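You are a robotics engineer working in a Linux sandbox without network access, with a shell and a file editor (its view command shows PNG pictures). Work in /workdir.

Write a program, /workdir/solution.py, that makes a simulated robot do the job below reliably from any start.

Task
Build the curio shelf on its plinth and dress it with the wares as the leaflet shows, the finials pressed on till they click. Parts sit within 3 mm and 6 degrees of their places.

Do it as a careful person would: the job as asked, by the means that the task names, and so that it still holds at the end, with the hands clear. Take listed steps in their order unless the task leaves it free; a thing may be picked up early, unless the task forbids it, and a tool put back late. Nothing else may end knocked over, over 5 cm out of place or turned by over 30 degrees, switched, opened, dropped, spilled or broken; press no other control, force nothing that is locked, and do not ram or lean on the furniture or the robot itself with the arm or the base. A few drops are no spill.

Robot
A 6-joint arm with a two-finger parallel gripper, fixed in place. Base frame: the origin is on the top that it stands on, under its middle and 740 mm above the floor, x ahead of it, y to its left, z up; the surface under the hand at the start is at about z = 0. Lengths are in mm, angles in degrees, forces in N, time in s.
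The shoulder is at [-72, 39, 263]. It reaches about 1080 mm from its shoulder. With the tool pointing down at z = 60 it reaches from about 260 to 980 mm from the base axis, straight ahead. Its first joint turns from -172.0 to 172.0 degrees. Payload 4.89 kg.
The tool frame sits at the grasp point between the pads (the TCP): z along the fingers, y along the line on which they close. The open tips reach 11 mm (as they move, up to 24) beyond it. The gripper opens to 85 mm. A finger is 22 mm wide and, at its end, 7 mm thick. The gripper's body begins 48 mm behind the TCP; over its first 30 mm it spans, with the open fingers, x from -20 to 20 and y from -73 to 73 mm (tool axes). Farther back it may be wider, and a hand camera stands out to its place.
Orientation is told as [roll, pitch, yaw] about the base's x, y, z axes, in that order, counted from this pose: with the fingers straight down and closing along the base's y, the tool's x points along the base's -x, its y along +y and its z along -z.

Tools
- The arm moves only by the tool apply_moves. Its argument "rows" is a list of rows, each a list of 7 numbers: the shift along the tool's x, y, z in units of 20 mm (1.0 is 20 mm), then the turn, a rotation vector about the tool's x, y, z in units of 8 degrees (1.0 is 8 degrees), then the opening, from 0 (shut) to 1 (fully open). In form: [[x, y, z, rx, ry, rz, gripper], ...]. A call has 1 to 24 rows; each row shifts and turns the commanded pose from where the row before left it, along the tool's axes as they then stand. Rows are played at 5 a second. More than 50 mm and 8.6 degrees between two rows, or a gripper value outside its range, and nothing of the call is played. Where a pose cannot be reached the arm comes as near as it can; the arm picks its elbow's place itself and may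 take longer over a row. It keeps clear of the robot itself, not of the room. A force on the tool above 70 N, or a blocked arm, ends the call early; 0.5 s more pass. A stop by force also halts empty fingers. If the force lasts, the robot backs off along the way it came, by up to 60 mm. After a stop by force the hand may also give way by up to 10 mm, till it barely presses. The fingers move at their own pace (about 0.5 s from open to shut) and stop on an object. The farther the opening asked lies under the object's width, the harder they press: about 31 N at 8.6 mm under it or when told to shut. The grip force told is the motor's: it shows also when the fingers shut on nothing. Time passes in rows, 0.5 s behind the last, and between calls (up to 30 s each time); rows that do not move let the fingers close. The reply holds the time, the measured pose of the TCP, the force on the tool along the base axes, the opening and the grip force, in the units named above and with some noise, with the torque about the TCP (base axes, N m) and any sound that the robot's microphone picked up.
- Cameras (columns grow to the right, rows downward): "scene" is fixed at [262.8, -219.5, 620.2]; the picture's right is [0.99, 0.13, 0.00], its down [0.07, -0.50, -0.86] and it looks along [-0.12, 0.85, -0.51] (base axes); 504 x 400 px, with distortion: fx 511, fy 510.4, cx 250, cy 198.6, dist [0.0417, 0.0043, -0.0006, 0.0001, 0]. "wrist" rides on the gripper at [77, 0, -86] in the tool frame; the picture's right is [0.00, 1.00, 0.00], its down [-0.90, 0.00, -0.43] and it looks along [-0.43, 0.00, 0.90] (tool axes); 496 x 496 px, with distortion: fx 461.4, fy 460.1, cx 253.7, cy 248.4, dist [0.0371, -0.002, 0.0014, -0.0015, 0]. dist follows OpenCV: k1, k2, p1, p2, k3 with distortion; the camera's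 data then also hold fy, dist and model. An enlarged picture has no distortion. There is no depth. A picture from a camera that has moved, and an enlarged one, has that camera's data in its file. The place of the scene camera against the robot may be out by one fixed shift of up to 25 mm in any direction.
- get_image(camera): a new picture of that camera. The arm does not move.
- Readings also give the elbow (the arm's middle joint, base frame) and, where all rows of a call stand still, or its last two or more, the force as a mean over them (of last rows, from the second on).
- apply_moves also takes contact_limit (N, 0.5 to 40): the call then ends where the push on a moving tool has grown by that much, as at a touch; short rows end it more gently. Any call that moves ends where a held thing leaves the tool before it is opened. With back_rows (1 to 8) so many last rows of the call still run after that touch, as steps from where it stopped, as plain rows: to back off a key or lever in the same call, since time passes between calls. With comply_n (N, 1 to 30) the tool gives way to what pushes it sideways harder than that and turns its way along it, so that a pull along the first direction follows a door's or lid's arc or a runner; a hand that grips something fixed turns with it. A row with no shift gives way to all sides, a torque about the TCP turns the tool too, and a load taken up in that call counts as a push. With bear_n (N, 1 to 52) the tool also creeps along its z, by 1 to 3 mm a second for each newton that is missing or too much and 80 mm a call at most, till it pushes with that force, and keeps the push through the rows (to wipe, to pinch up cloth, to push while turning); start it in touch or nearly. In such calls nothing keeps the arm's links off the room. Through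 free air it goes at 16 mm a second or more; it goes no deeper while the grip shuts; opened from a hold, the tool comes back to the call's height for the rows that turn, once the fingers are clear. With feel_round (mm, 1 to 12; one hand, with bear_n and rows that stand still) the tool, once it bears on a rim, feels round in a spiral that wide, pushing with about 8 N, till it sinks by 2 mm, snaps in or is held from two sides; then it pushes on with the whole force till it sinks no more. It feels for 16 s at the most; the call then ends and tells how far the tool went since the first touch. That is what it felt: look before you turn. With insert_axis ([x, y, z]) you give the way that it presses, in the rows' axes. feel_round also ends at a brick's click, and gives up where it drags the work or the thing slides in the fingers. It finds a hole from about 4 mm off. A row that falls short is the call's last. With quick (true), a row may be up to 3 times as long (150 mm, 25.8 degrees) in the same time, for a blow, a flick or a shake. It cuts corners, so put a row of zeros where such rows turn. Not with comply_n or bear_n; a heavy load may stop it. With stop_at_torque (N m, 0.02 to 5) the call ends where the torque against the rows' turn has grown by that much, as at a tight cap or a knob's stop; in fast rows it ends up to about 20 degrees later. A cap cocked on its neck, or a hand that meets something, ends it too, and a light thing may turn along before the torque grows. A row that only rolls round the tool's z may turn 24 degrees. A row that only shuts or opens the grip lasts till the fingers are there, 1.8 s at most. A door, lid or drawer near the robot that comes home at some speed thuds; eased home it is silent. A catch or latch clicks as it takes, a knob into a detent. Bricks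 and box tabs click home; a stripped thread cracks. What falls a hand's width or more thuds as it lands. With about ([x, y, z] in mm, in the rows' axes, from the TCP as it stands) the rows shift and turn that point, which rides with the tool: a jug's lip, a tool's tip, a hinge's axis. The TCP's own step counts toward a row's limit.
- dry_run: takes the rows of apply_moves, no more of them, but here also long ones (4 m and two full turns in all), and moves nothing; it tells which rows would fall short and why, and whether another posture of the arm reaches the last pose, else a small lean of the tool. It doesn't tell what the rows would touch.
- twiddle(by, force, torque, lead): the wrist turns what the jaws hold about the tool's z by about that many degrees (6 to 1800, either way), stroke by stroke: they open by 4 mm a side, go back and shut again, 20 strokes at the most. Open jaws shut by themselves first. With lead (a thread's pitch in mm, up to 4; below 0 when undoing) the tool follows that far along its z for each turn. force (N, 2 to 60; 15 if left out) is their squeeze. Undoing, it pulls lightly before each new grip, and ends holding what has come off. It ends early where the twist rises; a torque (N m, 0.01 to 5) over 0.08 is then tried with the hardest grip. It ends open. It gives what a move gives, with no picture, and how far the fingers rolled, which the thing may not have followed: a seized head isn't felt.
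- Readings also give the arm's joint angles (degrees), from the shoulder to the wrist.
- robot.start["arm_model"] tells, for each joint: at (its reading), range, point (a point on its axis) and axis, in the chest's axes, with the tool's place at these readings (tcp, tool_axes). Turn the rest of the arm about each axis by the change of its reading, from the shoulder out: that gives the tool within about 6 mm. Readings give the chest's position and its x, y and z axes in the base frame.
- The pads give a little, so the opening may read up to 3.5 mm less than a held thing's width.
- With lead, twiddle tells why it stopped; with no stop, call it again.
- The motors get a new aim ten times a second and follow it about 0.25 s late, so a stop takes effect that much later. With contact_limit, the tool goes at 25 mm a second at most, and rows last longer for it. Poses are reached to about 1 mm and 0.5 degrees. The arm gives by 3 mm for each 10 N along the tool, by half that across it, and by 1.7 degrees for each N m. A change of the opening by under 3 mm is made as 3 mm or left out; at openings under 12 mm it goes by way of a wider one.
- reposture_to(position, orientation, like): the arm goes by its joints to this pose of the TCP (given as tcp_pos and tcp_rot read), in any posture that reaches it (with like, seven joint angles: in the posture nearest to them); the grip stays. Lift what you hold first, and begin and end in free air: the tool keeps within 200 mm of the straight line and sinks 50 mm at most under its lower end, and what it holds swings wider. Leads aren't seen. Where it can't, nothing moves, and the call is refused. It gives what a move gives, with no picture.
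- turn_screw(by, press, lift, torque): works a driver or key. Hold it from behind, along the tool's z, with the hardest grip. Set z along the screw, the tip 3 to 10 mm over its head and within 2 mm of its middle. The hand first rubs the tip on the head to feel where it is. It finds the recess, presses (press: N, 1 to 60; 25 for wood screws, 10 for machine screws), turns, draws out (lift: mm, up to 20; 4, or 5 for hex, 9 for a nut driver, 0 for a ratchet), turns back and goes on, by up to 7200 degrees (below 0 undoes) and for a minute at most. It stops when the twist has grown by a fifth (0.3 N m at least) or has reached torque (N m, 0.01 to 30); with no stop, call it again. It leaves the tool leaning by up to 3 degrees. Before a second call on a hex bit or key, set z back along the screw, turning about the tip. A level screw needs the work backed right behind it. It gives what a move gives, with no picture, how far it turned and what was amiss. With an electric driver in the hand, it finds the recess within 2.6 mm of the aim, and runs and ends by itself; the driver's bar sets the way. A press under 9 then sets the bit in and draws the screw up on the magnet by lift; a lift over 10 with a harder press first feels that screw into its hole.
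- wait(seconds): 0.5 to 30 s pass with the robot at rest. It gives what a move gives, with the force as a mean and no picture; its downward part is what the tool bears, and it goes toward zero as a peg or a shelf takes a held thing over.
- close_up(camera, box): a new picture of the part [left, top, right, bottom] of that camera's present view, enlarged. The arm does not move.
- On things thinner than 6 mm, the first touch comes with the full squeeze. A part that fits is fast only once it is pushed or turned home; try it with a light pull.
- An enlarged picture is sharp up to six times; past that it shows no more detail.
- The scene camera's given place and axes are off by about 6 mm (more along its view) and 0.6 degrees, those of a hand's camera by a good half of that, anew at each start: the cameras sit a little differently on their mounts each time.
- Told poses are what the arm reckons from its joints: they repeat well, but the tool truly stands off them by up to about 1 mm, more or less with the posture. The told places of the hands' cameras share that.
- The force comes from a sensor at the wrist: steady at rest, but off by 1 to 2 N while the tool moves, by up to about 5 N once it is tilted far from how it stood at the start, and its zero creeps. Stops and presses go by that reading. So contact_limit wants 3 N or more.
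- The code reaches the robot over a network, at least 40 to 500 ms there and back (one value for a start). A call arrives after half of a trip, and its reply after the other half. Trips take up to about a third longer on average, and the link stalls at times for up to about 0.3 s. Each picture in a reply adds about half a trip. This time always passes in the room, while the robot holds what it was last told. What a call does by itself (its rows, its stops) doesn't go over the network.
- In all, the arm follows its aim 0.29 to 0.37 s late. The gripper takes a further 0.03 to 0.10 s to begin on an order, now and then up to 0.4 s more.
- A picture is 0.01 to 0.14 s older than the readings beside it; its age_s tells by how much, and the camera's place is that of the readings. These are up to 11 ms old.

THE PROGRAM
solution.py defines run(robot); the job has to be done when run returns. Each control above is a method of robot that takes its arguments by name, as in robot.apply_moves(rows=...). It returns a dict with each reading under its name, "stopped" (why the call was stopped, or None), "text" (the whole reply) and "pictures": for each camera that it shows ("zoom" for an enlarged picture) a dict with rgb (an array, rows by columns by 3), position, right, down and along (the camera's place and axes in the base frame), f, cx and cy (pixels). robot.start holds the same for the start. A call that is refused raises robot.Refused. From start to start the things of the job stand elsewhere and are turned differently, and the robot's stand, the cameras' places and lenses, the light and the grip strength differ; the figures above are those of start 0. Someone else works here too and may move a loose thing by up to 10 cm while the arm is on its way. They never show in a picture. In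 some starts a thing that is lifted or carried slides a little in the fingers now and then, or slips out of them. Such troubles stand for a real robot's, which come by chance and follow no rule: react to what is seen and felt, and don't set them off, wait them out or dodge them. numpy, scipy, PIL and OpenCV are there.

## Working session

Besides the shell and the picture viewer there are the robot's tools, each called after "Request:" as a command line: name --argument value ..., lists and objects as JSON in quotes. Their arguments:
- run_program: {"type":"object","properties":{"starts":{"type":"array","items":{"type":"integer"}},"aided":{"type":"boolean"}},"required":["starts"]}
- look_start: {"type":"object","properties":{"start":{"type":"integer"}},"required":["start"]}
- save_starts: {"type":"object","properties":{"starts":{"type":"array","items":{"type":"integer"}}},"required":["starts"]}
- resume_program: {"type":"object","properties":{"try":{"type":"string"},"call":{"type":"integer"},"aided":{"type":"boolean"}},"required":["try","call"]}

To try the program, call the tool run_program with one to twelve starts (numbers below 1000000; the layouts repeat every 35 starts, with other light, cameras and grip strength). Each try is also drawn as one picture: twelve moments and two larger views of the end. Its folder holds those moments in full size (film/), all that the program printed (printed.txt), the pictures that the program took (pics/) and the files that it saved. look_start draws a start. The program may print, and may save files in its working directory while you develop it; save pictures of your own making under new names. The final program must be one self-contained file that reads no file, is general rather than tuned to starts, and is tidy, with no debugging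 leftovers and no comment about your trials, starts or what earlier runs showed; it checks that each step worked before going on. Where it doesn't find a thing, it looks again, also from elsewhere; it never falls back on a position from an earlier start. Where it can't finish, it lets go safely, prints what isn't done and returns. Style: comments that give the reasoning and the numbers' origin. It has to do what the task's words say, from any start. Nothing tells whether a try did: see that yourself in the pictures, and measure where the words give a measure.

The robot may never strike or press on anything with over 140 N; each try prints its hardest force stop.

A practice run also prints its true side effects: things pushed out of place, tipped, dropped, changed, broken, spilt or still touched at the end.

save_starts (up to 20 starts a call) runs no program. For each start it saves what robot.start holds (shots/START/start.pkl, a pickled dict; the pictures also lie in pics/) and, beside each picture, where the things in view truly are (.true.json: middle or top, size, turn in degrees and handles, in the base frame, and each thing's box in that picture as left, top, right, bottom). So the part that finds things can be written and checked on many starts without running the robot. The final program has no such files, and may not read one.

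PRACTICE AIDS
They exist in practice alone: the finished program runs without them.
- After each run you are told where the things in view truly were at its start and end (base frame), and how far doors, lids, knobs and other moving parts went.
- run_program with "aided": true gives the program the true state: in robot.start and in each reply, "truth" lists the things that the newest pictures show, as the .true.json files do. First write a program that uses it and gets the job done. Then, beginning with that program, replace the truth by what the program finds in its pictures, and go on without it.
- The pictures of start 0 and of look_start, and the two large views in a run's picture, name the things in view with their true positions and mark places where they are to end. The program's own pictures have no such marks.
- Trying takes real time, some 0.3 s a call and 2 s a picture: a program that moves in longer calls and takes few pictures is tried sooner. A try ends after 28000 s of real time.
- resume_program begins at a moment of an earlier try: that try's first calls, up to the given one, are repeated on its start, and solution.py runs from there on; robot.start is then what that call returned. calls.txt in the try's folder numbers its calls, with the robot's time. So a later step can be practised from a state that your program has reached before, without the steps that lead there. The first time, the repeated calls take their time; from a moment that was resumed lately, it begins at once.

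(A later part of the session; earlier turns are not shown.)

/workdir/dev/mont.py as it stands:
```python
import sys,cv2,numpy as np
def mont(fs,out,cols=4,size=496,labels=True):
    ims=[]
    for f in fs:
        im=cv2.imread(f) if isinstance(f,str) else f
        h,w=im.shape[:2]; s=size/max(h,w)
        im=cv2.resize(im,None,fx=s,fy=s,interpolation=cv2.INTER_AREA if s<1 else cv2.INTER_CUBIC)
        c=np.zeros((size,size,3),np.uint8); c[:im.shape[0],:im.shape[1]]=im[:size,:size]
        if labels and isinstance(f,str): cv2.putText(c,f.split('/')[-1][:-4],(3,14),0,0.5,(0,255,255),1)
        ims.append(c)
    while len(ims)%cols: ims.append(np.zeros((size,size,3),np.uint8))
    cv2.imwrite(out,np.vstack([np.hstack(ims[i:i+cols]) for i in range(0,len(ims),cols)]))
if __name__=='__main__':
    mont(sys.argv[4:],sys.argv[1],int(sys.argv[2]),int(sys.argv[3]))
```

```bash
cd /workdir; ls; ls dev; cat dev/a_shapes.py
```

```text
dev
pics
runs
shots
solution.py
start0
tab.py
tab2.py
v
a_shapes.py
b_vision.py
dv.py
e1.py
e2.py
e3.py
lib0.py
m1.py
m2.py
m3.py
m4.py
mont.py
mount20.pkl
t1.py
t2.py
util.py
"""Builds the curio shelf on its plinth and dresses it, in the order of the leaflet.

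The hand camera finds every part by fitting a model of its edges to pictures: on the table, in
the fingers and in its place. Lengths are in mm, angles in degrees, forces in N.
"""
import itertools
from collections import namedtuple

import cv2
import numpy as np
from scipy.ndimage import distance_transform_edt, map_coordinates
from scipy.spatial import ConvexHull
from scipy.spatial.transform import Rotation

# ------------------------------------------------------------------------------------------------
# Poses (4 x 4 matrices)
# ------------------------------------------------------------------------------------------------

X, Y, Z = np.eye(3)


def unit(v):
    return v / np.maximum(np.linalg.norm(v, axis=-1, keepdims=True), 1e-9)


def pose(position=(0, 0, 0), axes=np.eye(3)):
    T = np.eye(4)
    T[:3, :3], T[:3, 3] = axes, position
    return T


def shift(x, y, z):
    return pose((x, y, z))


def turn(axis, degrees=1.0):
    """A turn about the origin by the rotation vector axis * degrees."""
    return pose(axes=cv2.Rodrigues(np.radians(np.asarray(axis, float) * degrees))[0])


def inverse(T):
    return pose(-T[:3, :3].T @ T[:3, 3], T[:3, :3].T)


def carry(T, points):
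    return np.asarray(points, float) @ T[:3, :3].T + T[:3, 3]


def turn_vector(T):
    return Rotation.from_matrix(T[:3, :3]).as_rotvec(degrees=True)


def nudged(T, change):
    """T shifted by change[:3] and turned by change[3:], both along its own axes."""
    return T @ shift(*change[:3]) @ turn(change[3:])


def difference(A, B):
    """The change with which nudged(A, change) is B."""
    D = inverse(A) @ B
    return np.r_[D[:3, 3], turn_vector(D)]


def heading(v):
    return np.degrees(np.arctan2(v[1], v[0]))


def angle_between(u, v):
    return np.degrees(np.arccos(np.clip(unit(u) @ unit(v), -1, 1)))


def apart(A, B):
    return np.linalg.norm(A[:3, 3] - B[:3, 3])


# ------------------------------------------------------------------------------------------------
# Shapes of the parts (sizes measured in close pictures of the kit)
# ------------------------------------------------------------------------------------------------

SMOOTH, CREASE, RIM = 0, 1, 2       # an edge shows only in outline / always / as the rim of a hole


def block(xs, ys, zs):
    return np.array(list(itertools.product(xs, ys, zs)), float)


def ring(radius, z, count=32):
    a = np.arange(count) * 2 * np.pi / count
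    return np.column_stack([radius * np.cos(a), radius * np.sin(a), np.full(count, float(z))])


def turned(*profile):
    """A convex solid of revolution about z, from (radius, z) pairs."""
    return np.vstack([ring(r, z) for r, z in profile])


def tube(*stations):
    """A chain of convex pieces along (x, z, radius) stations in the plane y = 0."""
    S = np.array(stations, float)
    along = unit(np.gradient(S[:, :2], axis=0))
    rings = [np.array([x, 0, z]) + ring(r, 0, 12)[:, :2] @ np.array([[-dz, 0, dx], [0, 1, 0]])
             for (x, z, r), (dx, dz) in zip(S, along)]
    return [np.vstack(pair) for pair in zip(rings, rings[1:])]


class Shape:
    """A union of convex solids, with the rims of its holes given as (polygon, face normal).

    It keeps points along all edges, about 3 mm apart, which are what is fitted to pictures.
    """

    def __init__(self, colour, solids, rims=()):
        self.colour, self.solids, self.rims = colour, solids, list(rims)
        hulls = [ConvexHull(s) for s in solids]
        self.planes = [np.unique(h.equations.round(5), axis=0) for h in hulls]
        self.corners = np.vstack(solids)
        self.low, self.high = self.corners.min(0), self.corners.max(0)
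        self.middle = (self.low + self.high) / 2
        self.radius = np.linalg.norm(self.corners - self.middle, axis=1).max()

        rows = []
        for index, hull in enumerate(hulls):
            own = np.vstack([self._edge_points(*edge) for edge in self._hull_edges(hull)])
            others = self.planes[:index] + self.planes[index + 1:]
            rows.append(own[self.depth(own[:, :3], others) < -0.05])    # seams are no edges
        for polygon, normal in self.rims:
            for a, b in zip(polygon, np.roll(polygon, -1, axis=0)):
                away = unit((a + b) / 2 - polygon.mean(0))
                rows.append(self._edge_points(a, b, normal, normal, away, RIM))
        rows = np.vstack(rows)
        self.point, self.step, self.face1, self.face2, self.inward = np.split(rows[:, :15], 5, 1)
        self.kind = rows[:, 15].astype(int)

        # Points well inside, for colour checks, and points on the skin, for clearances.
        inside = np.random.default_rng(0).uniform(self.low, self.high, (4000, 3))
        self.core = inside[self.depth(inside) > 1.5][:150]
        _, first = np.unique((self.point / 9).round(), axis=0, return_index=True)
        self.skin = self.point[first]

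    @staticmethod
    def _hull_edges(hull):
        for i, (corners, neighbours) in enumerate(zip(hull.simplices, hull.neighbors)):
            for opposite, j in enumerate(neighbours):
                n1, n2 = hull.equations[i, :3], hull.equations[j, :3]
                if i < j and n1 @ n2 < 0.9999:
                    a, b = hull.points[np.delete(corners, opposite)]
                    # Faces under 55 degrees apart (chamfers) are shaded too much alike to show.
                    yield a, b, n1, n2, -unit(n1 + n2), CREASE if n1 @ n2 < 0.57 else SMOOTH

    @staticmethod
    def _edge_points(a, b, face1, face2, inward, kind):
        count = max(1, round(np.linalg.norm(b - a) / 3))
        points = a + (np.arange(count)[:, None] + 0.5) / count * (b - a)
        rest = np.r_[(b - a) / count, face1, face2, inward, kind]
        return np.column_stack([points, np.tile(rest, (count, 1))])

    def depth(self, points, planes=None):
        """How far points lie inside the shape; negative outside."""
        depth = np.full(len(points), -np.inf)
        for p in self.planes if planes is None else planes:
            depth = np.maximum(depth, -(points @ p[:, :3].T + p[:, 3]).max(1))
        return depth

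    def hides(self, points, eye, grow):
        """Which points the shape, grown by so many mm, hides from the eye."""
        hidden = np.zeros(len(points), bool)
        rays = eye - points
        t = np.clip(((self.middle - points) * rays).sum(1) / (rays ** 2).sum(1), 0, 1)
        near = np.linalg.norm(points + t[:, None] * rays - self.middle, axis=1) < self.radius + 5
        if near.any():
            for p in self.planes:
                height = points[near] @ p[:, :3].T + p[:, 3] - grow
                rate = rays[near] @ p[:, :3].T
                t = -height / np.where(np.abs(rate) < 1e-9, 1e-9, rate)
                enters = np.where(rate < -1e-9, t, 0).max(1)
                leaves = np.where(rate >= -1e-9, t, 1).min(1)
                hidden[near] |= np.maximum(enters, 0) < np.minimum(leaves, 1)
        return hidden


def slot(x, z, normal=Z):
    """The rim of an 8.8 x 28.8 mm slot: 0.4 mm of play round a tenon."""
    corners = [(-4.4, -14.4), (4.4, -14.4), (4.4, 14.4), (-4.4, 14.4)]
    return np.array([(x + dx, y, z) for dx, y in corners]), normal


def recess(x, z, radius):
    return ring(radius, z) + x * X, Z


def upright(height, windows, radius):
    """Origin in the middle of the lower shoulder; a chamfered 9 mm tenon at either end."""
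    def tenon(shoulder, way):
        return np.vstack([block((-4, 4), (-14, 14), (shoulder, shoulder + 7.5 * way)),
                          block((-2.5, 2.5), (-12.5, 12.5), (shoulder + 9 * way,))])
    rims = [(ring(radius, 0)[:, [2, 0, 1]] + (5 * side, 0, z), side * X)
            for z in windows for side in (-1, 1)]
    body = block((-5, 5), (-29, 29), (0, height))
    return Shape("wood", [body, tenon(0, -1), tenon(height, 1)], rims)


def board(length, slots, recess_x, recess_radius=17, extras=()):
    """Origin in the middle of the underside."""
    rims = [slot(x, 10) for x in slots] + [slot(x, 0, -Z) for x in slots]
    body = block((-length / 2, length / 2), (-29, 29), (0, 10))
    return Shape("wood", [body, *extras], rims + [recess(recess_x, 10, recess_radius)])


def cup(colour):
    bowl = turned((13, 0), (17.5, 4), (20.5, 9), (22, 15), (22.4, 24))
    lip = turned((22.4, 23.5), (24, 25.8), (23.6, 27.3), (22.5, 28))
    return Shape(colour, [bowl, lip], [(ring(20.8, 26.5), Z)])


PIN_X = 92              # the top board's pins for the finials
PIN_HEIGHT = 8
PLINTH = Shape("wood", [block((-145, 145), (-42, 42), (0, 22))],
               [slot(x, 22) for x in (-120, 0, 120)] + [recess(x, 22, 17) for x in (-60, 62)])
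NAME_PLATE = block(np.arange(-18, 19, 4), (-42,), (8, 11, 14))      # on the front, at -y
SHORT, MEDIUM = upright(40, [20], 12), upright(60, [30], 17)
TALL, TALLEST = upright(90, [25, 65], 14), upright(110, [30.7, 79.3], 16)
LONG_BOARD = board(180, (-72, -44, 48, 72), 0)
SHORT_BOARD = board(130, (-49, -21, 47), 15)
TOP_BOARD = board(224, (-72, 72), 0, 22.5, [
    np.vstack([block((102.5 * s, 112 * s), (-29, 29), (10,)),
               block((109 * s, 112 * s), (-29, 29), (18,))]) for s in (-1, 1)])
VASE = Shape("celadon", [
    turned((13.5, 0), (20, 28), (23, 48), (22.5, 56), (18, 65), (9, 69)),
    turned((8.5, 68), (8.5, 76)), turned((8.5, 76), (11.5, 80), (11, 81))])
TEAPOT = Shape("wood", [
    turned((19, 0), (26, 6), (30.5, 15), (31.5, 23), (30, 32), (25.5, 41), (19, 47), (18, 49)),
    *tube((-24, 38, 4), (-35, 42, 4), (-44, 37, 3.7), (-46, 28, 3.5), (-40, 19, 3.2), (-29, 15, 3)),
    *tube((24, 20, 13), (33, 30, 9), (36, 40, 5), (38, 48, 3.5))], [(ring(14.5, 47), Z)])
LID = Shape("wood", [
    turned((13.5, 0), (13.5, 6)), turned((16.5, 6), (17, 7), (16.5, 8.5), (10, 12), (4, 14)),
    turned((3, 14), (4.7, 18), (5, 21), (4, 25), (1.5, 27))])
FINIAL = Shape("brass", [
    turned((7.5, 0), (7.5, 9), (4.2, 11.5)), turned((4.2, 11.5), (7, 16.5), (4, 21), (0.5, 23))])
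LEAFLET = Shape("white", [np.vstack([block((-210, 210), (0, 183), (0,)),
                                     block((-210, 210), (183,), (270,))])])

# The rack holds the uprights 32 mm apart, in this order, with their shoulders 18 mm up.
RACK_ORDER = (TALLEST, TALL, MEDIUM, SHORT, MEDIUM, SHORT)
RACK_PLACES = [shift(32 * i - 80, 0, 18) for i in range(6)]
RACK = Shape("wood", [block((-96, 96), (-33, 33), (0, 18))])
FULL_RACK = Shape("wood", [carry(T, solid) for T, shape in zip(RACK_PLACES, RACK_ORDER)
                           for solid in shape.solids])
```

```bash
cd /workdir; cat dev/b_vision.py; cat dev/dv.py; cat dev/lib0.py
```

```text
# ------------------------------------------------------------------------------------------------
# Pictures
# ------------------------------------------------------------------------------------------------

def ramp(value, zero, one):
    return np.clip((value - zero) / (one - zero), 0, 1)


def finger_reach(gap):
    """How far the tips stand beyond the TCP: they swing on 57 mm links, from 24 to 11 mm."""
    return 24 - 57.15 + np.sqrt(57.15 ** 2 - (gap / 2 - 6) ** 2)


def finger_solids(gap):
    """Pad, its backing and the links of either finger, in the tool frame."""
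    tip, y = finger_reach(gap), gap / 2
    one = [block((-11, 11), (y, y + 7.5), (tip - 38, tip)),
           block((-8, 8), (y + 7, y + 14), (tip - 42, tip - 6)),
           np.vstack([block((-20, 20), (y - 1, y + 30), (tip - 38, tip - 55)),
                      block((-20, 20), (5, 70), (-80,))])]
    return one + [solid * (1, -1, 1) for solid in one]


class View:
    """A hand camera picture without distortion, with the colours of the kit marked in it."""

    def __init__(self, picture, tool, gap, optics):
        self.optics, self.tool, self.gap = optics, tool, gap
        f = picture["f"]
        self.K = np.array([[f, 0, picture["cx"]], [0, picture.get("fy", f), picture["cy"]],
                           [0, 0, 1]])
        u, _, vt = np.linalg.svd(np.array([picture[k] for k in ("right", "down", "along")]).T)
        self.told = pose(picture["position"], u @ vt)
        rgb = np.asarray(picture["rgb"], np.float32)
        self.size = rgb.shape[1::-1]
        self.usable = np.ones(rgb.shape[:2], np.float32)
        if "dist" in picture:
            maps = cv2.initUndistortRectifyMap(self.K, np.asarray(picture["dist"], float), None,
                                               self.K, self.size, cv2.CV_32FC1)
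            rgb = cv2.remap(rgb, *maps, cv2.INTER_CUBIC, borderMode=cv2.BORDER_REPLICATE)
            self.usable = cv2.remap(self.usable, *maps, cv2.INTER_NEAREST)
        self.rgb = np.clip(rgb, 0, 255).astype(np.uint8)
        self.fingers = self.silhouette([carry(tool, s) for s in finger_solids(gap)])
        # Until the mount is calibrated the fingers may show up to 5 mm off.
        margin = int(f / 110 * (1.5 if optics.calibrated else 5))
        self.usable *= 1 - cv2.dilate(self.fingers, np.ones((2 * margin + 1,) * 2, np.uint8))
        self._cache = {}

    @property
    def camera(self):
        return self.told @ self.optics.mount_error

    def project(self, points, camera=None):
        """Pixels and depths of points in the base frame."""
        local = carry(inverse(self.camera if camera is None else camera), points)
        depth = np.maximum(local[:, 2], 1.0)
        return (local[:, :2] / depth[:, None]) * np.diag(self.K)[:2] + self.K[:2, 2], depth

    def silhouette(self, solids):
        mask = np.zeros(self.size[::-1], np.uint8)
        for solid in solids:
            pixels, depth = self.project(solid)
            if (depth > 5).sum() > 2:
                outline = cv2.convexHull(np.round(pixels[depth > 5] * 8).astype(np.int32))
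                cv2.fillConvexPoly(mask, outline, 1, shift=3)
        return mask

    @staticmethod
    def sample(image, pixels):
        p = np.asarray(pixels, np.float32).reshape(len(pixels), -1, 2)
        values = cv2.remap(image, p[..., 0], p[..., 1], cv2.INTER_LINEAR)
        return values.reshape(pixels.shape[:-1] + image.shape[2:])

    def level(self, image, z, corner, cell, cells):
        """The image as it lies on the level plane at z, on a grid of cells from a corner."""
        plane = np.array([[cell, 0, corner[0]], [0, cell, corner[1]], [0, 0, z], [0, 0, 1]])
        H = self.K @ (inverse(self.camera) @ plane)[:3]
        ahead = np.add.outer(H[2, 1] * np.arange(cells), H[2, 0] * np.arange(cells)) + H[2, 2] > 0
        flags = cv2.INTER_LINEAR | cv2.WARP_INVERSE_MAP
        return cv2.warpPerspective(image, H, (cells, cells), flags=flags) * ahead

    def chroma(self):
        """log(R/G), log(G/B) and log G. The 8 counts added keep grain in the dark from showing."""
        logs = np.log(cv2.GaussianBlur(self.rgb.astype(np.float32), (0, 0), 0.9) + 8)
        return logs[..., 0] - logs[..., 1], logs[..., 1] - logs[..., 2], logs[..., 1]

    def shading(self):
        """The picture on a square-root scale, where edges in light and in shade count alike."""
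        return cv2.GaussianBlur(np.sqrt(self.rgb.astype(np.float32) + 4), (0, 0), 0.7)

    def mask(self, colour):
        """How well each pixel matches a colour, from 0 to 1."""
        if not self._cache:
            red, yellow, light = self.chroma()
            # The table takes out the colour cast: it stands (0.14, 0.27) off grey, at hue 62.
            red, yellow = red - self.optics.table[0] + 0.14, yellow - self.optics.table[1] + 0.27
            hue, strength = np.degrees(np.arctan2(yellow, red)), np.hypot(red, yellow)
            redder = red - 0.14 - 0.35 * (yellow - 0.27)
            table = (ramp(np.abs(redder), 0.10, 0.05) * ramp(yellow, 0.08, 0.15)
                     * ramp(yellow, 0.62, 0.5))
            sure = table > 0.9
            bright = light - (np.median(light[sure]) if sure.sum() > 3000 else np.log(160))
            masks = dict(
                table=table * ramp(bright, -1.2, -0.9),
                wood=ramp(redder, 0.05, 0.12) * ramp(hue, 2, 9) * ramp(hue, 60, 52),
                red=ramp(np.abs(hue), 18, 11) * ramp(strength, 0.1, 0.25),
                blue=ramp(np.abs(hue + 115), 50, 35) * ramp(strength, 0.08, 0.16),
                celadon=ramp(np.abs((hue - 150 + 180) % 360 - 180), 55, 40)
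                * ramp(strength, 0.07, 0.14),
                white=ramp(strength, 0.15, 0.09) * ramp(bright, -0.9, -0.6),
                brass=ramp(np.abs(hue - 76), 18, 12) * ramp(strength, 0.48, 0.62),
                dark=ramp(bright, -0.55, -0.75) * ramp(strength, 0.22, 0.15))
            self._cache = {k: (m * 255).astype(np.uint8) for k, m in masks.items()}
        return self._cache[colour].astype(np.float32) / 255 * self.usable


class Optics:
    """What is learnt about the hand camera in a run: its mount's error and the table's colour."""

    def __init__(self):
        self.mount_error = np.eye(4)
        self.calibrated = False
        self.table = (0.14, 0.29)

    def learn_table(self, views):
        """The table is the commonest light, yellowish colour."""
        red, yellow, light = np.concatenate(
            [np.array(v.chroma())[:, ::4, ::4].reshape(3, -1) for v in views], axis=1)
        near = (np.abs(red - 0.15) < 0.14) & (np.abs(yellow - 0.42) < 0.27) & (light > np.log(80))
        if near.any():
            self.table = (float(np.median(red[near])), float(np.median(yellow[near])))


# ------------------------------------------------------------------------------------------------
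# Fitting shapes to pictures
# ------------------------------------------------------------------------------------------------

# support: the share of the visible edges that the pictures show where the model has them;
# fill: the share of the body that has its colour; seen: the length of visible edge, in mm.
Fit = namedtuple("Fit", "pose support fill seen")
Match = namedtuple("Match", "points normals aims weights found")

EDGE_CONTRAST = 0.22    # least step of the shading per pixel; grain and wood figure stay under it


def visible_edges(view, shape, T, others):
    """Indices of the shape's edge points that show in the view, and which are on its outline."""
    eye = carry(inverse(T), view.camera[:3, 3])
    to_eye = unit(eye - shape.point)
    facing1, facing2 = (to_eye * shape.face1).sum(1), (to_eye * shape.face2).sum(1)
    outline = (facing1 > 0) != (facing2 > 0)
    inner = (shape.kind != SMOOTH) & (np.minimum(facing1, facing2) > 0.04)
    index = np.flatnonzero(outline | inner)
    if len(index):
        index = index[view.sample(view.usable, view.project(carry(T, shape.point[index]))[0]) > 0.99]
    if len(index):
        index = index[~shape.hides(shape.point[index], eye, -0.2)]
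    for other, U in others:
        if len(index):
            eye = carry(inverse(U), view.camera[:3, 3])
            points = carry(inverse(U) @ T, shape.point[index])
            # Started 1.5 mm towards the eye, a ray doesn't count what the part merely touches.
            index = index[~other.hides(points + 1.5 * unit(eye - points), eye, 0.2)]
    return index, outline[index]


class EdgeSearch:
    """The steps of shading found across each of a shape's visible edges in one view."""

    def __init__(self, view, shape, T, others, reach):
        self.view = view
        index, outline = visible_edges(view, shape, T, others)
        self.points = shape.point[index]
        if not len(index):
            return
        self.pixels, depth = view.project(carry(T, self.points))
        step = view.project(carry(T, self.points + shape.step[index]))[0] - self.pixels
        inward = view.project(carry(T, self.points + shape.inward[index]))[0] - self.pixels
        self.scale = view.K[0, 0] / depth                                   # pixels per mm
        self.length = np.linalg.norm(step, axis=1) / self.scale
        along = unit(step)
        self.normals = along[:, ::-1] * (1, -1)
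        self.normals *= np.where((self.normals * inward).sum(1) > 0, -1, 1)[:, None]

        half = int(np.clip(reach * np.median(self.scale), 3, 45)) + 3
        self.offsets = np.arange(-half, half + 1.0)
        lines = self.pixels[:, None] + self.offsets[:, None] * self.normals[:, None]
        shading = view.shading()
        profile = sum(view.sample(shading, lines + k * along[:, None]) for k in (-1.5, 0, 1.5)) / 3
        change = np.linalg.norm(np.gradient(profile, axis=1), axis=2)
        # The part's side of an edge can't be table, nor can the other side of a crease.
        table = view.sample(view.mask("table"), lines)
        change_ok = 1 - np.roll(table, 2, axis=1)
        crease = ~outline & (shape.kind[index] == CREASE)
        change_ok[crease] *= 1 - np.roll(table, -2, axis=1)[crease]
        before, after = np.roll(change, 1, axis=1), np.roll(change, -1, axis=1)
        peak = (change >= before) & (change > after) & (change > EDGE_CONTRAST) & (change_ok > 0.3)
        peak &= view.sample(view.usable, lines) > 0.99
        peak[:, :2] = peak[:, -2:] = False
        self.strength = peak * np.sqrt(np.minimum(change, 2.0)) * change_ok
        self.places = self.offsets + 0.5 * (before - after) / np.minimum(
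            before - 2 * change + after, -1e-6) * peak

    def misses(self, T, camera=None):
        """How many pixels each step lies from the model's edge at pose T."""
        moved = self.view.project(carry(T, self.points), camera)[0] - self.pixels
        return self.places - (moved * self.normals).sum(1)[:, None]

    def best(self, T, spread):
        """For each edge point the likeliest step within about spread mm: its place and weight."""
        width = np.maximum(spread * self.scale, 0.8)[:, None]
        likely = self.strength / (1 + (self.misses(T) / width) ** 2) ** 2
        rows, pick = np.arange(len(likely)), likely.argmax(1)
        weight = likely[rows, pick] * self.length / np.maximum(width[:, 0], 1) ** 2
        return self.places[rows, pick], weight

    def residuals(self, T, places, camera=None):
        moved = self.view.project(carry(T, self.points), camera)[0] - self.pixels
        return (moved * self.normals).sum(1) - places

    def supported(self, T):
        """The length of edge with a step within 0.6 mm (1.3 pixels at least) of it."""
        close = np.abs(self.misses(T)) < np.maximum(0.6 * self.scale, 1.3)[:, None]
        return self.length[(close & (self.strength > 0)).any(1)].sum()


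def newton_step(residuals, count):
    """One Gauss-Newton step from zero for a function of count numbers."""
    now = residuals(np.zeros(count))
    jacobian = np.column_stack([(residuals(0.01 * e) - now) / 0.01 for e in np.eye(count)])
    return -np.linalg.lstsq(jacobian, now, rcond=None)[0]


def search_edges(views, shape, T, others, reach):
    searches = [EdgeSearch(view, shape, T, others, reach) for view in views]
    return [s for s in searches if len(s.points)]


def colour_fill(views, shape, T, others=()):
    """The share of the shape's body, as far as it is in sight, that has its colour."""
    right = total = 0.0
    points = carry(T, shape.core)
    for view in views:
        pixels = view.project(points)[0]
        seen = view.sample(view.usable, pixels)
        for other, U in others:
            seen *= ~other.hides(carry(inverse(U), points), carry(inverse(U), view.camera[:3, 3]), 0)
        right += view.sample(view.mask(shape.colour), pixels) @ seen
        total += seen.sum()
    return right / max(total, 1)


def fit(views, shape, start, freedom, others=(), reach=4.0):
    """Fits the shape's edges to the views, from a pose that is up to reach mm off.

    freedom tells how far the pose may stray from start along and about its own axes, as six
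    standard deviations or as a 6 x 6 matrix that whitens the change. others are (shape, pose)
    pairs that may hide it.
    """
    whiten = np.diag(1 / np.asarray(freedom, float)) if np.ndim(freedom) == 1 else freedom
    T = start
    for spreads in ([0.7 * reach, 0.5 * reach, 0.35 * reach], [0.25 * reach, 0.15 * reach, 0.3, 0.2]):
        searches = search_edges(views, shape, T, others, 1.5 * spreads[0] + 0.5)
        if not searches:
            return Fit(start, 0.0, 0.0, 0.0)
        for spread in np.repeat(spreads, 2):
            picks = [s.best(T, spread) for s in searches]

            def residuals(change):
                U = nudged(T, change)
                # Neighbouring points err together, so 10 mm of edge count as one measurement.
                edges = [s.residuals(U, places) * np.sqrt(weight / 10)
                         for s, (places, weight) in zip(searches, picks)]
                return np.concatenate(edges + [whiten @ difference(start, U)])
            T = nudged(T, newton_step(residuals, 6))
    seen = sum(s.length.sum() for s in searches)
    support = sum(s.supported(T) for s in searches) / max(seen, 1)
    return Fit(T, support, colour_fill(views, shape, T, others), seen)


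def on_level(T, height=0.5, lean=0.15):
    """The freedom of a thing that rests on a level top: it may only slide and turn about z."""
    R = T[:3, :3]
    return np.diag(1 / np.array([50, 50, height, lean, lean, 30])) @ np.kron(np.eye(2), R)


def calibrate(optics, views, shape, T, others):
    """Finds the error of the camera's mount, and the pose of a shape that all the views show."""
    poses = [fit([view], shape, T, on_level(T, 3, 0.3), others, 7.0).pose for view in views]
    searches = [(s, s.best(U, 0.3)) for view, U in zip(views, poses)
                for s in search_edges([view], shape, U, others, 1.0)]
    start = T
    for spread in (None, None, None, 1.0, 0.6, 0.4, 0.3):
        if spread:
            searches = [(s, s.best(T, spread)) for s, _ in searches]

        def residuals(change):
            U, error = nudged(T, change[:6]), nudged(optics.mount_error, change[6:])
            edges = [s.residuals(U, places, s.view.told @ error) * np.sqrt(weight / 10)
                     for s, (places, weight) in searches]
            # The mount is said to be off by some 3.5 mm and 0.35 degrees.
            mount = difference(np.eye(4), error) / (3, 3, 3, 0.3, 0.3, 0.3)
            return np.concatenate(edges + [mount, on_level(start, 0.2, 0.05) @ difference(start, U)])
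        change = newton_step(residuals, 12)
        T, optics.mount_error = nudged(T, change[:6]), nudged(optics.mount_error, change[6:])
    optics.calibrated = True
    return T


def candidates(views, shape, rest, centre, radius, count, yaws):
    """Likely poses within radius of centre, for a shape that rests as in the pose rest.

    Three level slices of the shape are slid over maps of where the views have its colour at
    those heights; its colour in a band round a slice counts against a place.
    """
    cell = 2.0 if shape.radius < 200 else 5.0
    corners = carry(rest, shape.corners)
    reach = int((np.hypot(*corners[:, :2].T).max() + 10) / cell) + 1
    cells = 2 * (int(radius / cell) + reach) + 1
    corner = np.asarray(centre[:2]) - cell * (cells // 2)
    grid = np.mgrid[-reach:reach + 1, -reach:reach + 1][::-1].reshape(2, -1).T * cell
    low, high = corners[:, 2].min(), min(corners[:, 2].max(), 90 + rest[2, 3])
    masks = [(v.mask(shape.colour), v.mask("table"), v.usable) for v in views]
    layers = []
    for z in low + (high - low) * np.array([0.2, 0.5, 0.8]):
        own, table, seen = sum(np.array([v.level(m, z, corner, cell, cells) for m in three])
                               for v, three in zip(views, masks))
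        # Table seen through a place rules it out; another colour may only stand before it.
        occupied = own / (own + 3 * table + 0.4 * np.maximum(seen - own - table, 0) + 0.02)
        points = carry(inverse(rest), np.column_stack([grid, np.full(len(grid), z)]))
        inside = (shape.depth(points) > 0).reshape(2 * reach + 1, -1)
        if inside.any():
            away = distance_transform_edt(~inside) * cell
            band = (away > cell) & (away < 5 + 2 * cell)
            layers.append((occupied.astype(np.float32), inside, band))
    inside_area, band_area = (sum(layer[k].sum() for layer in layers) for k in (1, 2))
    best, best_yaw = -1.0, 0.0
    for yaw in yaws:
        spin = cv2.getRotationMatrix2D((reach, reach), -float(yaw), 1)
        score = 0
        for occupied, inside, band in layers:
            kernel = (inside / inside_area - 0.7 * band / band_area).astype(np.float32)
            score += cv2.matchTemplate(occupied, cv2.warpAffine(kernel, spin, kernel.shape),
                                       cv2.TM_CCORR)
        best_yaw, best = np.where(score > best, yaw, best_yaw), np.maximum(score, best)
    found = []
    while len(found) < count and best.max() > 0.25:
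        row, column = np.unravel_index(best.argmax(), best.shape)
        x, y = corner + cell * (np.array([column, row]) + reach)
        found.append(shift(x, y, 0) @ turn(Z, best_yaw[row, column]) @ rest)
        cv2.circle(best, (int(column), int(row)), int(max(12, 0.4 * shape.radius) / cell), -1, -1)
    return found

"""offline helpers"""
import pickle,time,sys,os
HERE=os.path.dirname(os.path.abspath(__file__))
for f in ('a_shapes.py','b_vision.py','c_arm.py','d_world.py','e_job.py'):
    if os.path.exists(f'{HERE}/{f}'): exec(compile(open(f'{HERE}/{f}').read(),f,'exec'))
from mont import mont
np.set_printoptions(precision=2,suppress=True,linewidth=200)
def told(r): return pose(r['tcp_pos'],Rotation.from_euler('xyz',r['tcp_rot'],degrees=True).as_matrix()@np.diag([-1.,1,-1]))
def oldviews(path,optics):
    return [View(p,told(r),r['finger_gap'],optics) for n,p,r,t in pickle.load(open(path,'rb')) if p is not None and n not in('grip','arm')]
def overlay(view,items,k=2,crop=None):
    im=cv2.resize(view.rgb[...,::-1].copy(),None,fx=k,fy=k,interpolation=cv2.INTER_CUBIC)
    allp=[]
    for j,(shape,T) in enumerate(items):
        idx,o=visible_edges(view,shape,T,[it for i,it in enumerate(items) if i!=j])
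        if not len(idx): continue
        px=(view.project(carry(T,shape.point[idx]))[0]+.5)*k-.5
        if j==0: allp=px
        for p,oo in zip(px,o): cv2.circle(im,(int(p[0]*8),int(p[1]*8)),8,(0,255,0) if oo else (255,255,0),-1,cv2.LINE_AA,3)
    c,_=cv2.findContours(cv2.resize(view.fingers,None,fx=k,fy=k),0,1); cv2.drawContours(im,c,-1,(255,0,255),1)
    if crop and len(allp):
        m=(allp.min(0)+allp.max(0))/2; h=(allp.max(0)-allp.min(0)).max()/2+crop
        x0,y0=np.maximum(m-h,0).astype(int); im=im[y0:int(m[1]+h),x0:int(m[0]+h)]
    return im
import numpy as np, cv2, pickle, os, time
from scipy.spatial.transform import Rotation as Rot
np.set_printoptions(precision=2,suppress=True,linewidth=200)
DOWN=np.diag([-1.,1.,-1.])
def Rz(a): return Rot.from_euler('z',a,degrees=True).as_matrix()
def Ry(a): return Rot.from_euler('y',a,degrees=True).as_matrix()
def Rx(a): return Rot.from_euler('x',a,degrees=True).as_matrix()
def pose_of(r): return np.array(r['tcp_pos'],float), Rot.from_euler('xyz',r['tcp_rot'],degrees=True).as_matrix()@DOWN
def tool(yaw,tilt=0): return Rz(yaw)@Ry(tilt)@DOWN
class Arm:
    def __init__(s,robot):
        s.robot=robot; s.r=robot.start; s.p,s.R=pose_of(s.r); s.g=1.0; s.log=[]
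    def rows(s,p,R,g,step=40,turn=8):
        rv=Rot.from_matrix(s.R.T@R).as_rotvec(degrees=True)
        n=int(max(1,np.ceil(np.linalg.norm(p-s.p)/step),np.ceil(np.linalg.norm(rv)/turn)))
        out=[];Rc=s.R
        for i in range(n):
            out.append([*(Rc.T@(p-s.p)/n/20),*(rv/n/8),g]); Rc=Rc@Rot.from_rotvec(rv/n,degrees=True).as_matrix()
        return [[float(x) for x in r] for r in out]
    def go(s,p=None,R=None,g=None,step=40,turn=8,**kw):
        p=s.p if p is None else np.array(p,float); R=s.R if R is None else R; g=s.g if g is None else g
        rows=s.rows(p,R,g,step,turn)
        for i in range(0,len(rows),24):
            s.r=s.robot.apply_moves(rows=rows[i:i+24],**kw)
            if s.r['stopped']: break
        s.g=g
        pm,Rm=pose_of(s.r)
        0 and print("go",p,'err',pm-p,Rot.from_matrix(Rm@R.T).as_rotvec(degrees=True),'F',s.r['ft_force'],'gap',s.r['finger_gap'],s.r['grasp_force'],'t',s.r['t'],s.r['stopped'])
        if s.r['stopped']: s.p,s.R=pm,Rm; print(s.r['text'])
        else: s.p,s.R=p,R
        return s.r
    def shot(s,name,box=None):
        r=s.robot.get_image(camera='wrist') if box is None else s.robot.close_up(camera='wrist',box=box)
        pic=r['pictures']['wrist' if box is None else 'zoom']
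        s.log.append((name,pic,{k:v for k,v in s.r.items() if k!='pictures'},r.get('truth')))
        pickle.dump(s.log,open('log.pkl','wb'))
        return r
    def look(s,pt,yaw,dist,tilt=0):
        R=tool(yaw,tilt); cam=np.array([77,0,-86.]); al=np.array([-.43,0,.903])
        return s.go(np.array(pt)-R@(cam+al*dist),R)
J0=np.array([60.,0,263.])
def post(p,R):
    z=R[:,2]; W=p-242*z-J0; rho=np.hypot(W[0],W[1])
    q1=np.arctan2(W[1],W[0])-np.arcsin(134/rho)
    r=np.array([np.cos(q1),np.sin(q1),0]); n=np.array([-r[1],r[0],0])
    e=np.cross(z,n); e/=np.linalg.norm(e)
    return np.array([q1,W@r,p[2],np.arctan2(-e[2],e@r),np.arccos(z@n),np.arctan2(np.cross(-e,R[:,0])@z,-e@R[:,0])])
def unpost(u):
    q1,rho,h,pit,q6,q7=u
    r=np.array([np.cos(q1),np.sin(q1),0]); n=np.array([-r[1],r[0],0]); k=np.array([0,0,1.])
    e=r*np.cos(pit)-k*np.sin(pit); z=n*np.cos(q6)+np.cross(n,e)*np.sin(q6)
    x=-e*np.cos(q7)-np.cross(z,e)*np.sin(q7)
    p=J0+rho*r+134*n+242*z; p[2]=h
    return p,np.column_stack([x,np.cross(z,x),z])
def travel(s,p,R):
    a,b=post(s.p,s.R),post(np.array(p,float),R)
    for n in range(1,200):
        P=[unpost(a+(b-a)*i/n) for i in range(n+1)]
        rows=[[*(A[1].T@(B[0]-A[0])/20),*(Rot.from_matrix(A[1].T@B[1]).as_rotvec(degrees=True)/8),s.g] for A,B in zip(P,P[1:])]
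        r=np.array(rows)
        if np.linalg.norm(r[:,:3],axis=1).max()<2.4 and np.linalg.norm(r[:,3:6],axis=1).max()<1.05: break
    for i in range(0,n,24):
        s.r=s.robot.apply_moves(rows=r[i:i+24].tolist())
        bad=s.r['stopped'] or 'out of reach' in s.r['text']
        if bad: break
    pm,Rm=pose_of(s.r)
    0 and print("tr",p,'err',pm-p,Rot.from_matrix(Rm@R.T).as_rotvec(degrees=True),'t',s.r['t'],s.r['stopped'])
    if bad: s.p,s.R=pm,Rm; print(s.r['text'])
    else: s.p,s.R=np.array(p,float),R
Arm.travel=travel
def look(s,pt,yaw,dist,tilt=0):
    R=tool(yaw,tilt); cam=np.array([77,0,-86.]); al=np.array([-.43,0,.903])
    return s.travel(np.array(pt)-R@(cam+al*dist),R)
Arm.look=look
def zoom(a,name,pt,k):
    R=pose_of(a.r)[1]; c=pose_of(a.r)[0]+R@[77,0,-86]; d=R.T@(np.array(pt)-c)
    al=d@[-.43,0,.903]; u=253.7+461*d[1]/al; v=248.4+461*(d@[-.903,0,-.43])/al; h=248/k
    u=np.clip(u,h,496-h); v=np.clip(v,h,496-h)
    a.shot(name,[int(u-h),int(v-h),int(u+h),int(v+h)])
Arm.zoom=zoom
def scene(a,name,pt,k):
    c=a.robot.start['pictures']['scene']; d=np.array(pt)-c['position']; al=d@c['along']
    u=c['cx']+c['f']*(d@c['right'])/al; v=c['cy']+c['f']*(d@c['down'])/al; w=252/k;h=200/k
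    u=np.clip(u,w,504-w); v=np.clip(v,h,400-h)
    r=a.robot.close_up(camera='scene',box=[int(u-w),int(v-h),int(u+w),int(v+h)])
    a.log.append((name,r['pictures']['zoom'],{k:v for k,v in a.r.items() if k!='pictures'},r.get('truth')))
    pickle.dump(a.log,open('log.pkl','wb'))
Arm.scene=scene
```

```bash
cd /workdir; cat dev/e3.py; cat dev/util.py; cat dev/mont.py; ls runs runs/008_start19 shots/0 shots/0/pics; cat shots/0/pics/*scene*.true.json | head -60
```

```text
def run(robot):
    a=Arm(robot); t0=time.time()
    c=robot.start['pictures']['scene']; hit=c['position']-c['along']*c['position'][2]/c['along'][2]
    th=np.degrees(np.arctan2(hit[1],hit[0]-60))
    az=[th+d for d in (-50,-25,0,25,50)]
    cur=np.degrees(np.arctan2(a.p[1],a.p[0]-60))
    if cur>th: az=az[::-1]
    for rad,tilt,zz in ((500,0,430),(430,22,440)):
        for t in az:
            a.travel([60+rad*np.cos(np.radians(t)),rad*np.sin(np.radians(t)),zz],tool(t,tilt)); a.go(); a.shot('survey')
        az=az[::-1]
    a.log.append(('start',None,robot.start,robot.start.get('truth')))
    pickle.dump(a.log,open('log.pkl','wb'))
    print(time.time()-t0)
import numpy as np, cv2, pickle
def project(pic,P):
    P=np.asarray(P,float); d=P-pic['position']
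    R=np.array([pic['right'],pic['down'],pic['along']])
    u,s,vt=np.linalg.svd(R); R=u@vt
    c=d@R.T; x=c[...,0]/c[...,2]; y=c[...,1]/c[...,2]
    if 'dist' in pic:
        k1,k2,p1,p2,k3=pic['dist']; r2=x*x+y*y; g=1+r2*(k1+r2*(k2+r2*k3))
        x,y=x*g+2*p1*x*y+p2*(r2+2*x*x), y*g+p1*(r2+2*y*y)+2*p2*x*y
    return np.stack([pic['f']*x+pic['cx'],pic.get('fy',pic['f'])*y+pic['cy']],-1)
def ortho(pic,o,ax,ay,xr,yr,res=0.25,grid=10):
    xs=np.arange(xr[0],xr[1]+1e-6,res); ys=np.arange(yr[1],yr[0]-1e-6,-res)
    P=np.array(o)+xs[None,:,None]*np.array(ax)+ys[:,None,None]*np.array(ay)
    uv=project(pic,P).astype(np.float32)
    im=cv2.remap(pic['rgb'][...,::-1].copy(),uv[...,0],uv[...,1],cv2.INTER_CUBIC)
    return im,xs,ys
def ticks(im,xs,ys,grid=10):
    im=im.copy()
    for i,x in enumerate(xs):
        if abs(x/grid-round(x/grid))<1e-4:
            cv2.line(im,(i,0),(i,8),(255,0,0),1); cv2.putText(im,'%d'%round(x),(i-10,20),0,0.35,(255,0,0),1)
    for i,y in enumerate(ys):
        if abs(y/grid-round(y/grid))<1e-4:
            cv2.line(im,(0,i),(8,i),(255,0,0),1); cv2.putText(im,'%d'%round(y),(10,i+4),0,0.35,(255,0,0),1)
    return im
def edges(prof,xs,thr=3):
    from scipy.ndimage import gaussian_filter1d as gf
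    g=np.linalg.norm(gf(prof.astype(float),1.5,axis=0,order=1),axis=1); gl=gf(prof.astype(float).mean(1),1.5,order=1)
    out=[]
    for i in range(1,len(g)-1):
        if g[i]>thr and g[i]>=g[i-1] and g[i]>g[i+1]:
            d=0.5*(g[i-1]-g[i+1])/(g[i-1]-2*g[i]+g[i+1])
            out.append('%.2f(%+d)'%(xs[i]+d*(xs[1]-xs[0]),g[i]*np.sign(gl[i])))
    return ' '.join(out)
import sys,cv2,numpy as np
def mont(fs,out,cols=4,size=496,labels=True):
    ims=[]
    for f in fs:
        im=cv2.imread(f) if isinstance(f,str) else f
        h,w=im.shape[:2]; s=size/max(h,w)
        im=cv2.resize(im,None,fx=s,fy=s,interpolation=cv2.INTER_AREA if s<1 else cv2.INTER_CUBIC)
        c=np.zeros((size,size,3),np.uint8); c[:im.shape[0],:im.shape[1]]=im[:size,:size]
        if labels and isinstance(f,str): cv2.putText(c,f.split('/')[-1][:-4],(3,14),0,0.5,(0,255,255),1)
        ims.append(c)
    while len(ims)%cols: ims.append(np.zeros((size,size,3),np.uint8))
    cv2.imwrite(out,np.vstack([np.hstack(ims[i:i+cols]) for i in range(0,len(ims),cols)]))
if __name__=='__main__':
    mont(sys.argv[4:],sys.argv[1],int(sys.argv[2]),int(sys.argv[3]))
runs:
003_start1
004_start20
005_start20
006_start20
007_start20
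008_start1
008_start12
008_start19
008_start23

runs/008_start19:
calls.txt
film
film.png
log.pkl
pics
printed.txt
solution.py

shots/0:
pics
start.pkl

shots/0/pics:
000_scene.json
000_scene.png
000_scene.true.json
000_wrist.json
000_wrist.png
000_wrist.true.json
{"time_s": 0.0, "things": [{"name": "shelf plinth", "centre": [241.0, 595.0, 11.0], "size": [290.0, 84.0, 22.0], "yaw": 47.0, "tilt": 0, "foot_top_z": [0.0, 22.0], "box": [219, 211, 359, 297]}, {"name": "medium upright", "centre": [-28.0, 507.0, 48.0], "size": [10.0, 58.0, 78.0], "yaw": 56.0, "tilt": 0, "foot_top_z": [9.0, 87.0], "box": [130, 229, 155, 270]}, {"name": "medium upright", "centre": [8.0, 560.0, 48.0], "size": [10.0, 58.0, 78.0], "yaw": 56.0, "tilt": 0, "foot_top_z": [9.0, 87.0], "box": [155, 214, 182, 254]}, {"name": "tallest upright", "centre": [-64.0, 454.0, 73.0], "size": [10.0, 58.0, 128.0], "yaw": 56.0, "tilt": 0, "foot_top_z": [9.0, 137.0], "box": [93, 220, 127, 288]}, {"name": "short upright", "centre": [26.0, 587.0, 38.0], "size": [10.0, 58.0, 58.0], "yaw": 56.0, "tilt": 0, "foot_top_z": [9.0, 67.0], "box": [171, 217, 195, 247]}, {"name": "tall upright", "centre": [-46.0, 480.0, 63.0], "size": [10.0, 58.0, 108.0], "yaw": 56.0, "tilt": 0, "foot_top_z": [9.0, 117.0], "box": [110, 222, 141, 279]}, {"name": "short upright", "centre": [-10.0, 533.0, 38.0], "size": [10.0, 58.0, 58.0], "yaw": 56.0, "tilt": 0, "foot_top_z": [9.0, 67.0], "box": [143, 230, 169, 262]}, {"name": "long shelf board", "centre": [415.0, 858.0, 5.0], "size": [180.0, 58.0, 10.0], "yaw": -127.0, "tilt": 0, "foot_top_z": [0.0, 10.0], "box": [341, 172, 405, 212]}, {"name": "short shelf board", "centre": [263.0, 869.0, 5.0], "size": [130.0, 58.0, 10.0], "yaw": 47.0, "tilt": 0, "foot_top_z": [0.0, 10.0], "box": [280, 170, 336, 199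]}, {"name": "top shelf board", "centre": [108.0, 731.0, 9.0], "size": [224.0, 58.0, 18.0], "yaw": 46.0, "tilt": 0, "foot_top_z": [0.0, 18.0], "box": [186, 185, 283, 235]}, {"name": "show cup", "centre": [-202.0, 488.0, 14.0], "size": [48.0, 48.0, 28.0], "yaw": -48.0, "tilt": 0, "foot_top_z": [0.0, 28.0], "box": [33, 249, 62, 273]}, {"name": "show cup", "centre": [-120.0, 569.0, 14.0], "size": [48.0, 48.0, 28.0], "yaw": -108.0, "tilt": 0, "foot_top_z": [0.0, 28.0], "box": [95, 236, 111, 248]}, {"name": "show cup", "centre": [127.0, 413.0, 14.0], "size": [48.0, 48.0, 28.0], "yaw": 82.0, "tilt": 0, "foot_top_z": [0.0, 28.0], "box": [201, 291, 230, 319]}, {"name": "bud vase", "centre": [344.0, 562.0, 40.0], "size": [48.0, 46.0, 81.0], "yaw": 63.0, "tilt": 0, "foot_top_z": [0.0, 81.0], "box": [335, 230, 362, 274]}, {"name": "show teapot", "centre": [522.0, 726.0, 25.0], "size": [91.0, 63.0, 50.0], "yaw": -107.0, "tilt": 0, "foot_top_z": [0.0, 50.0], "handles": [[534.0, 765.0, 31.0]], "box": [416, 200, 449, 234]}, {"name": "show teapot lid", "centre": [479.0, 804.0, 14.0], "size": [34.0, 34.0, 27.0], "yaw": -39.0, "tilt": 0, "foot_top_z": [0.0, 27.0], "box": [397, 196, 414, 210]}]}
```

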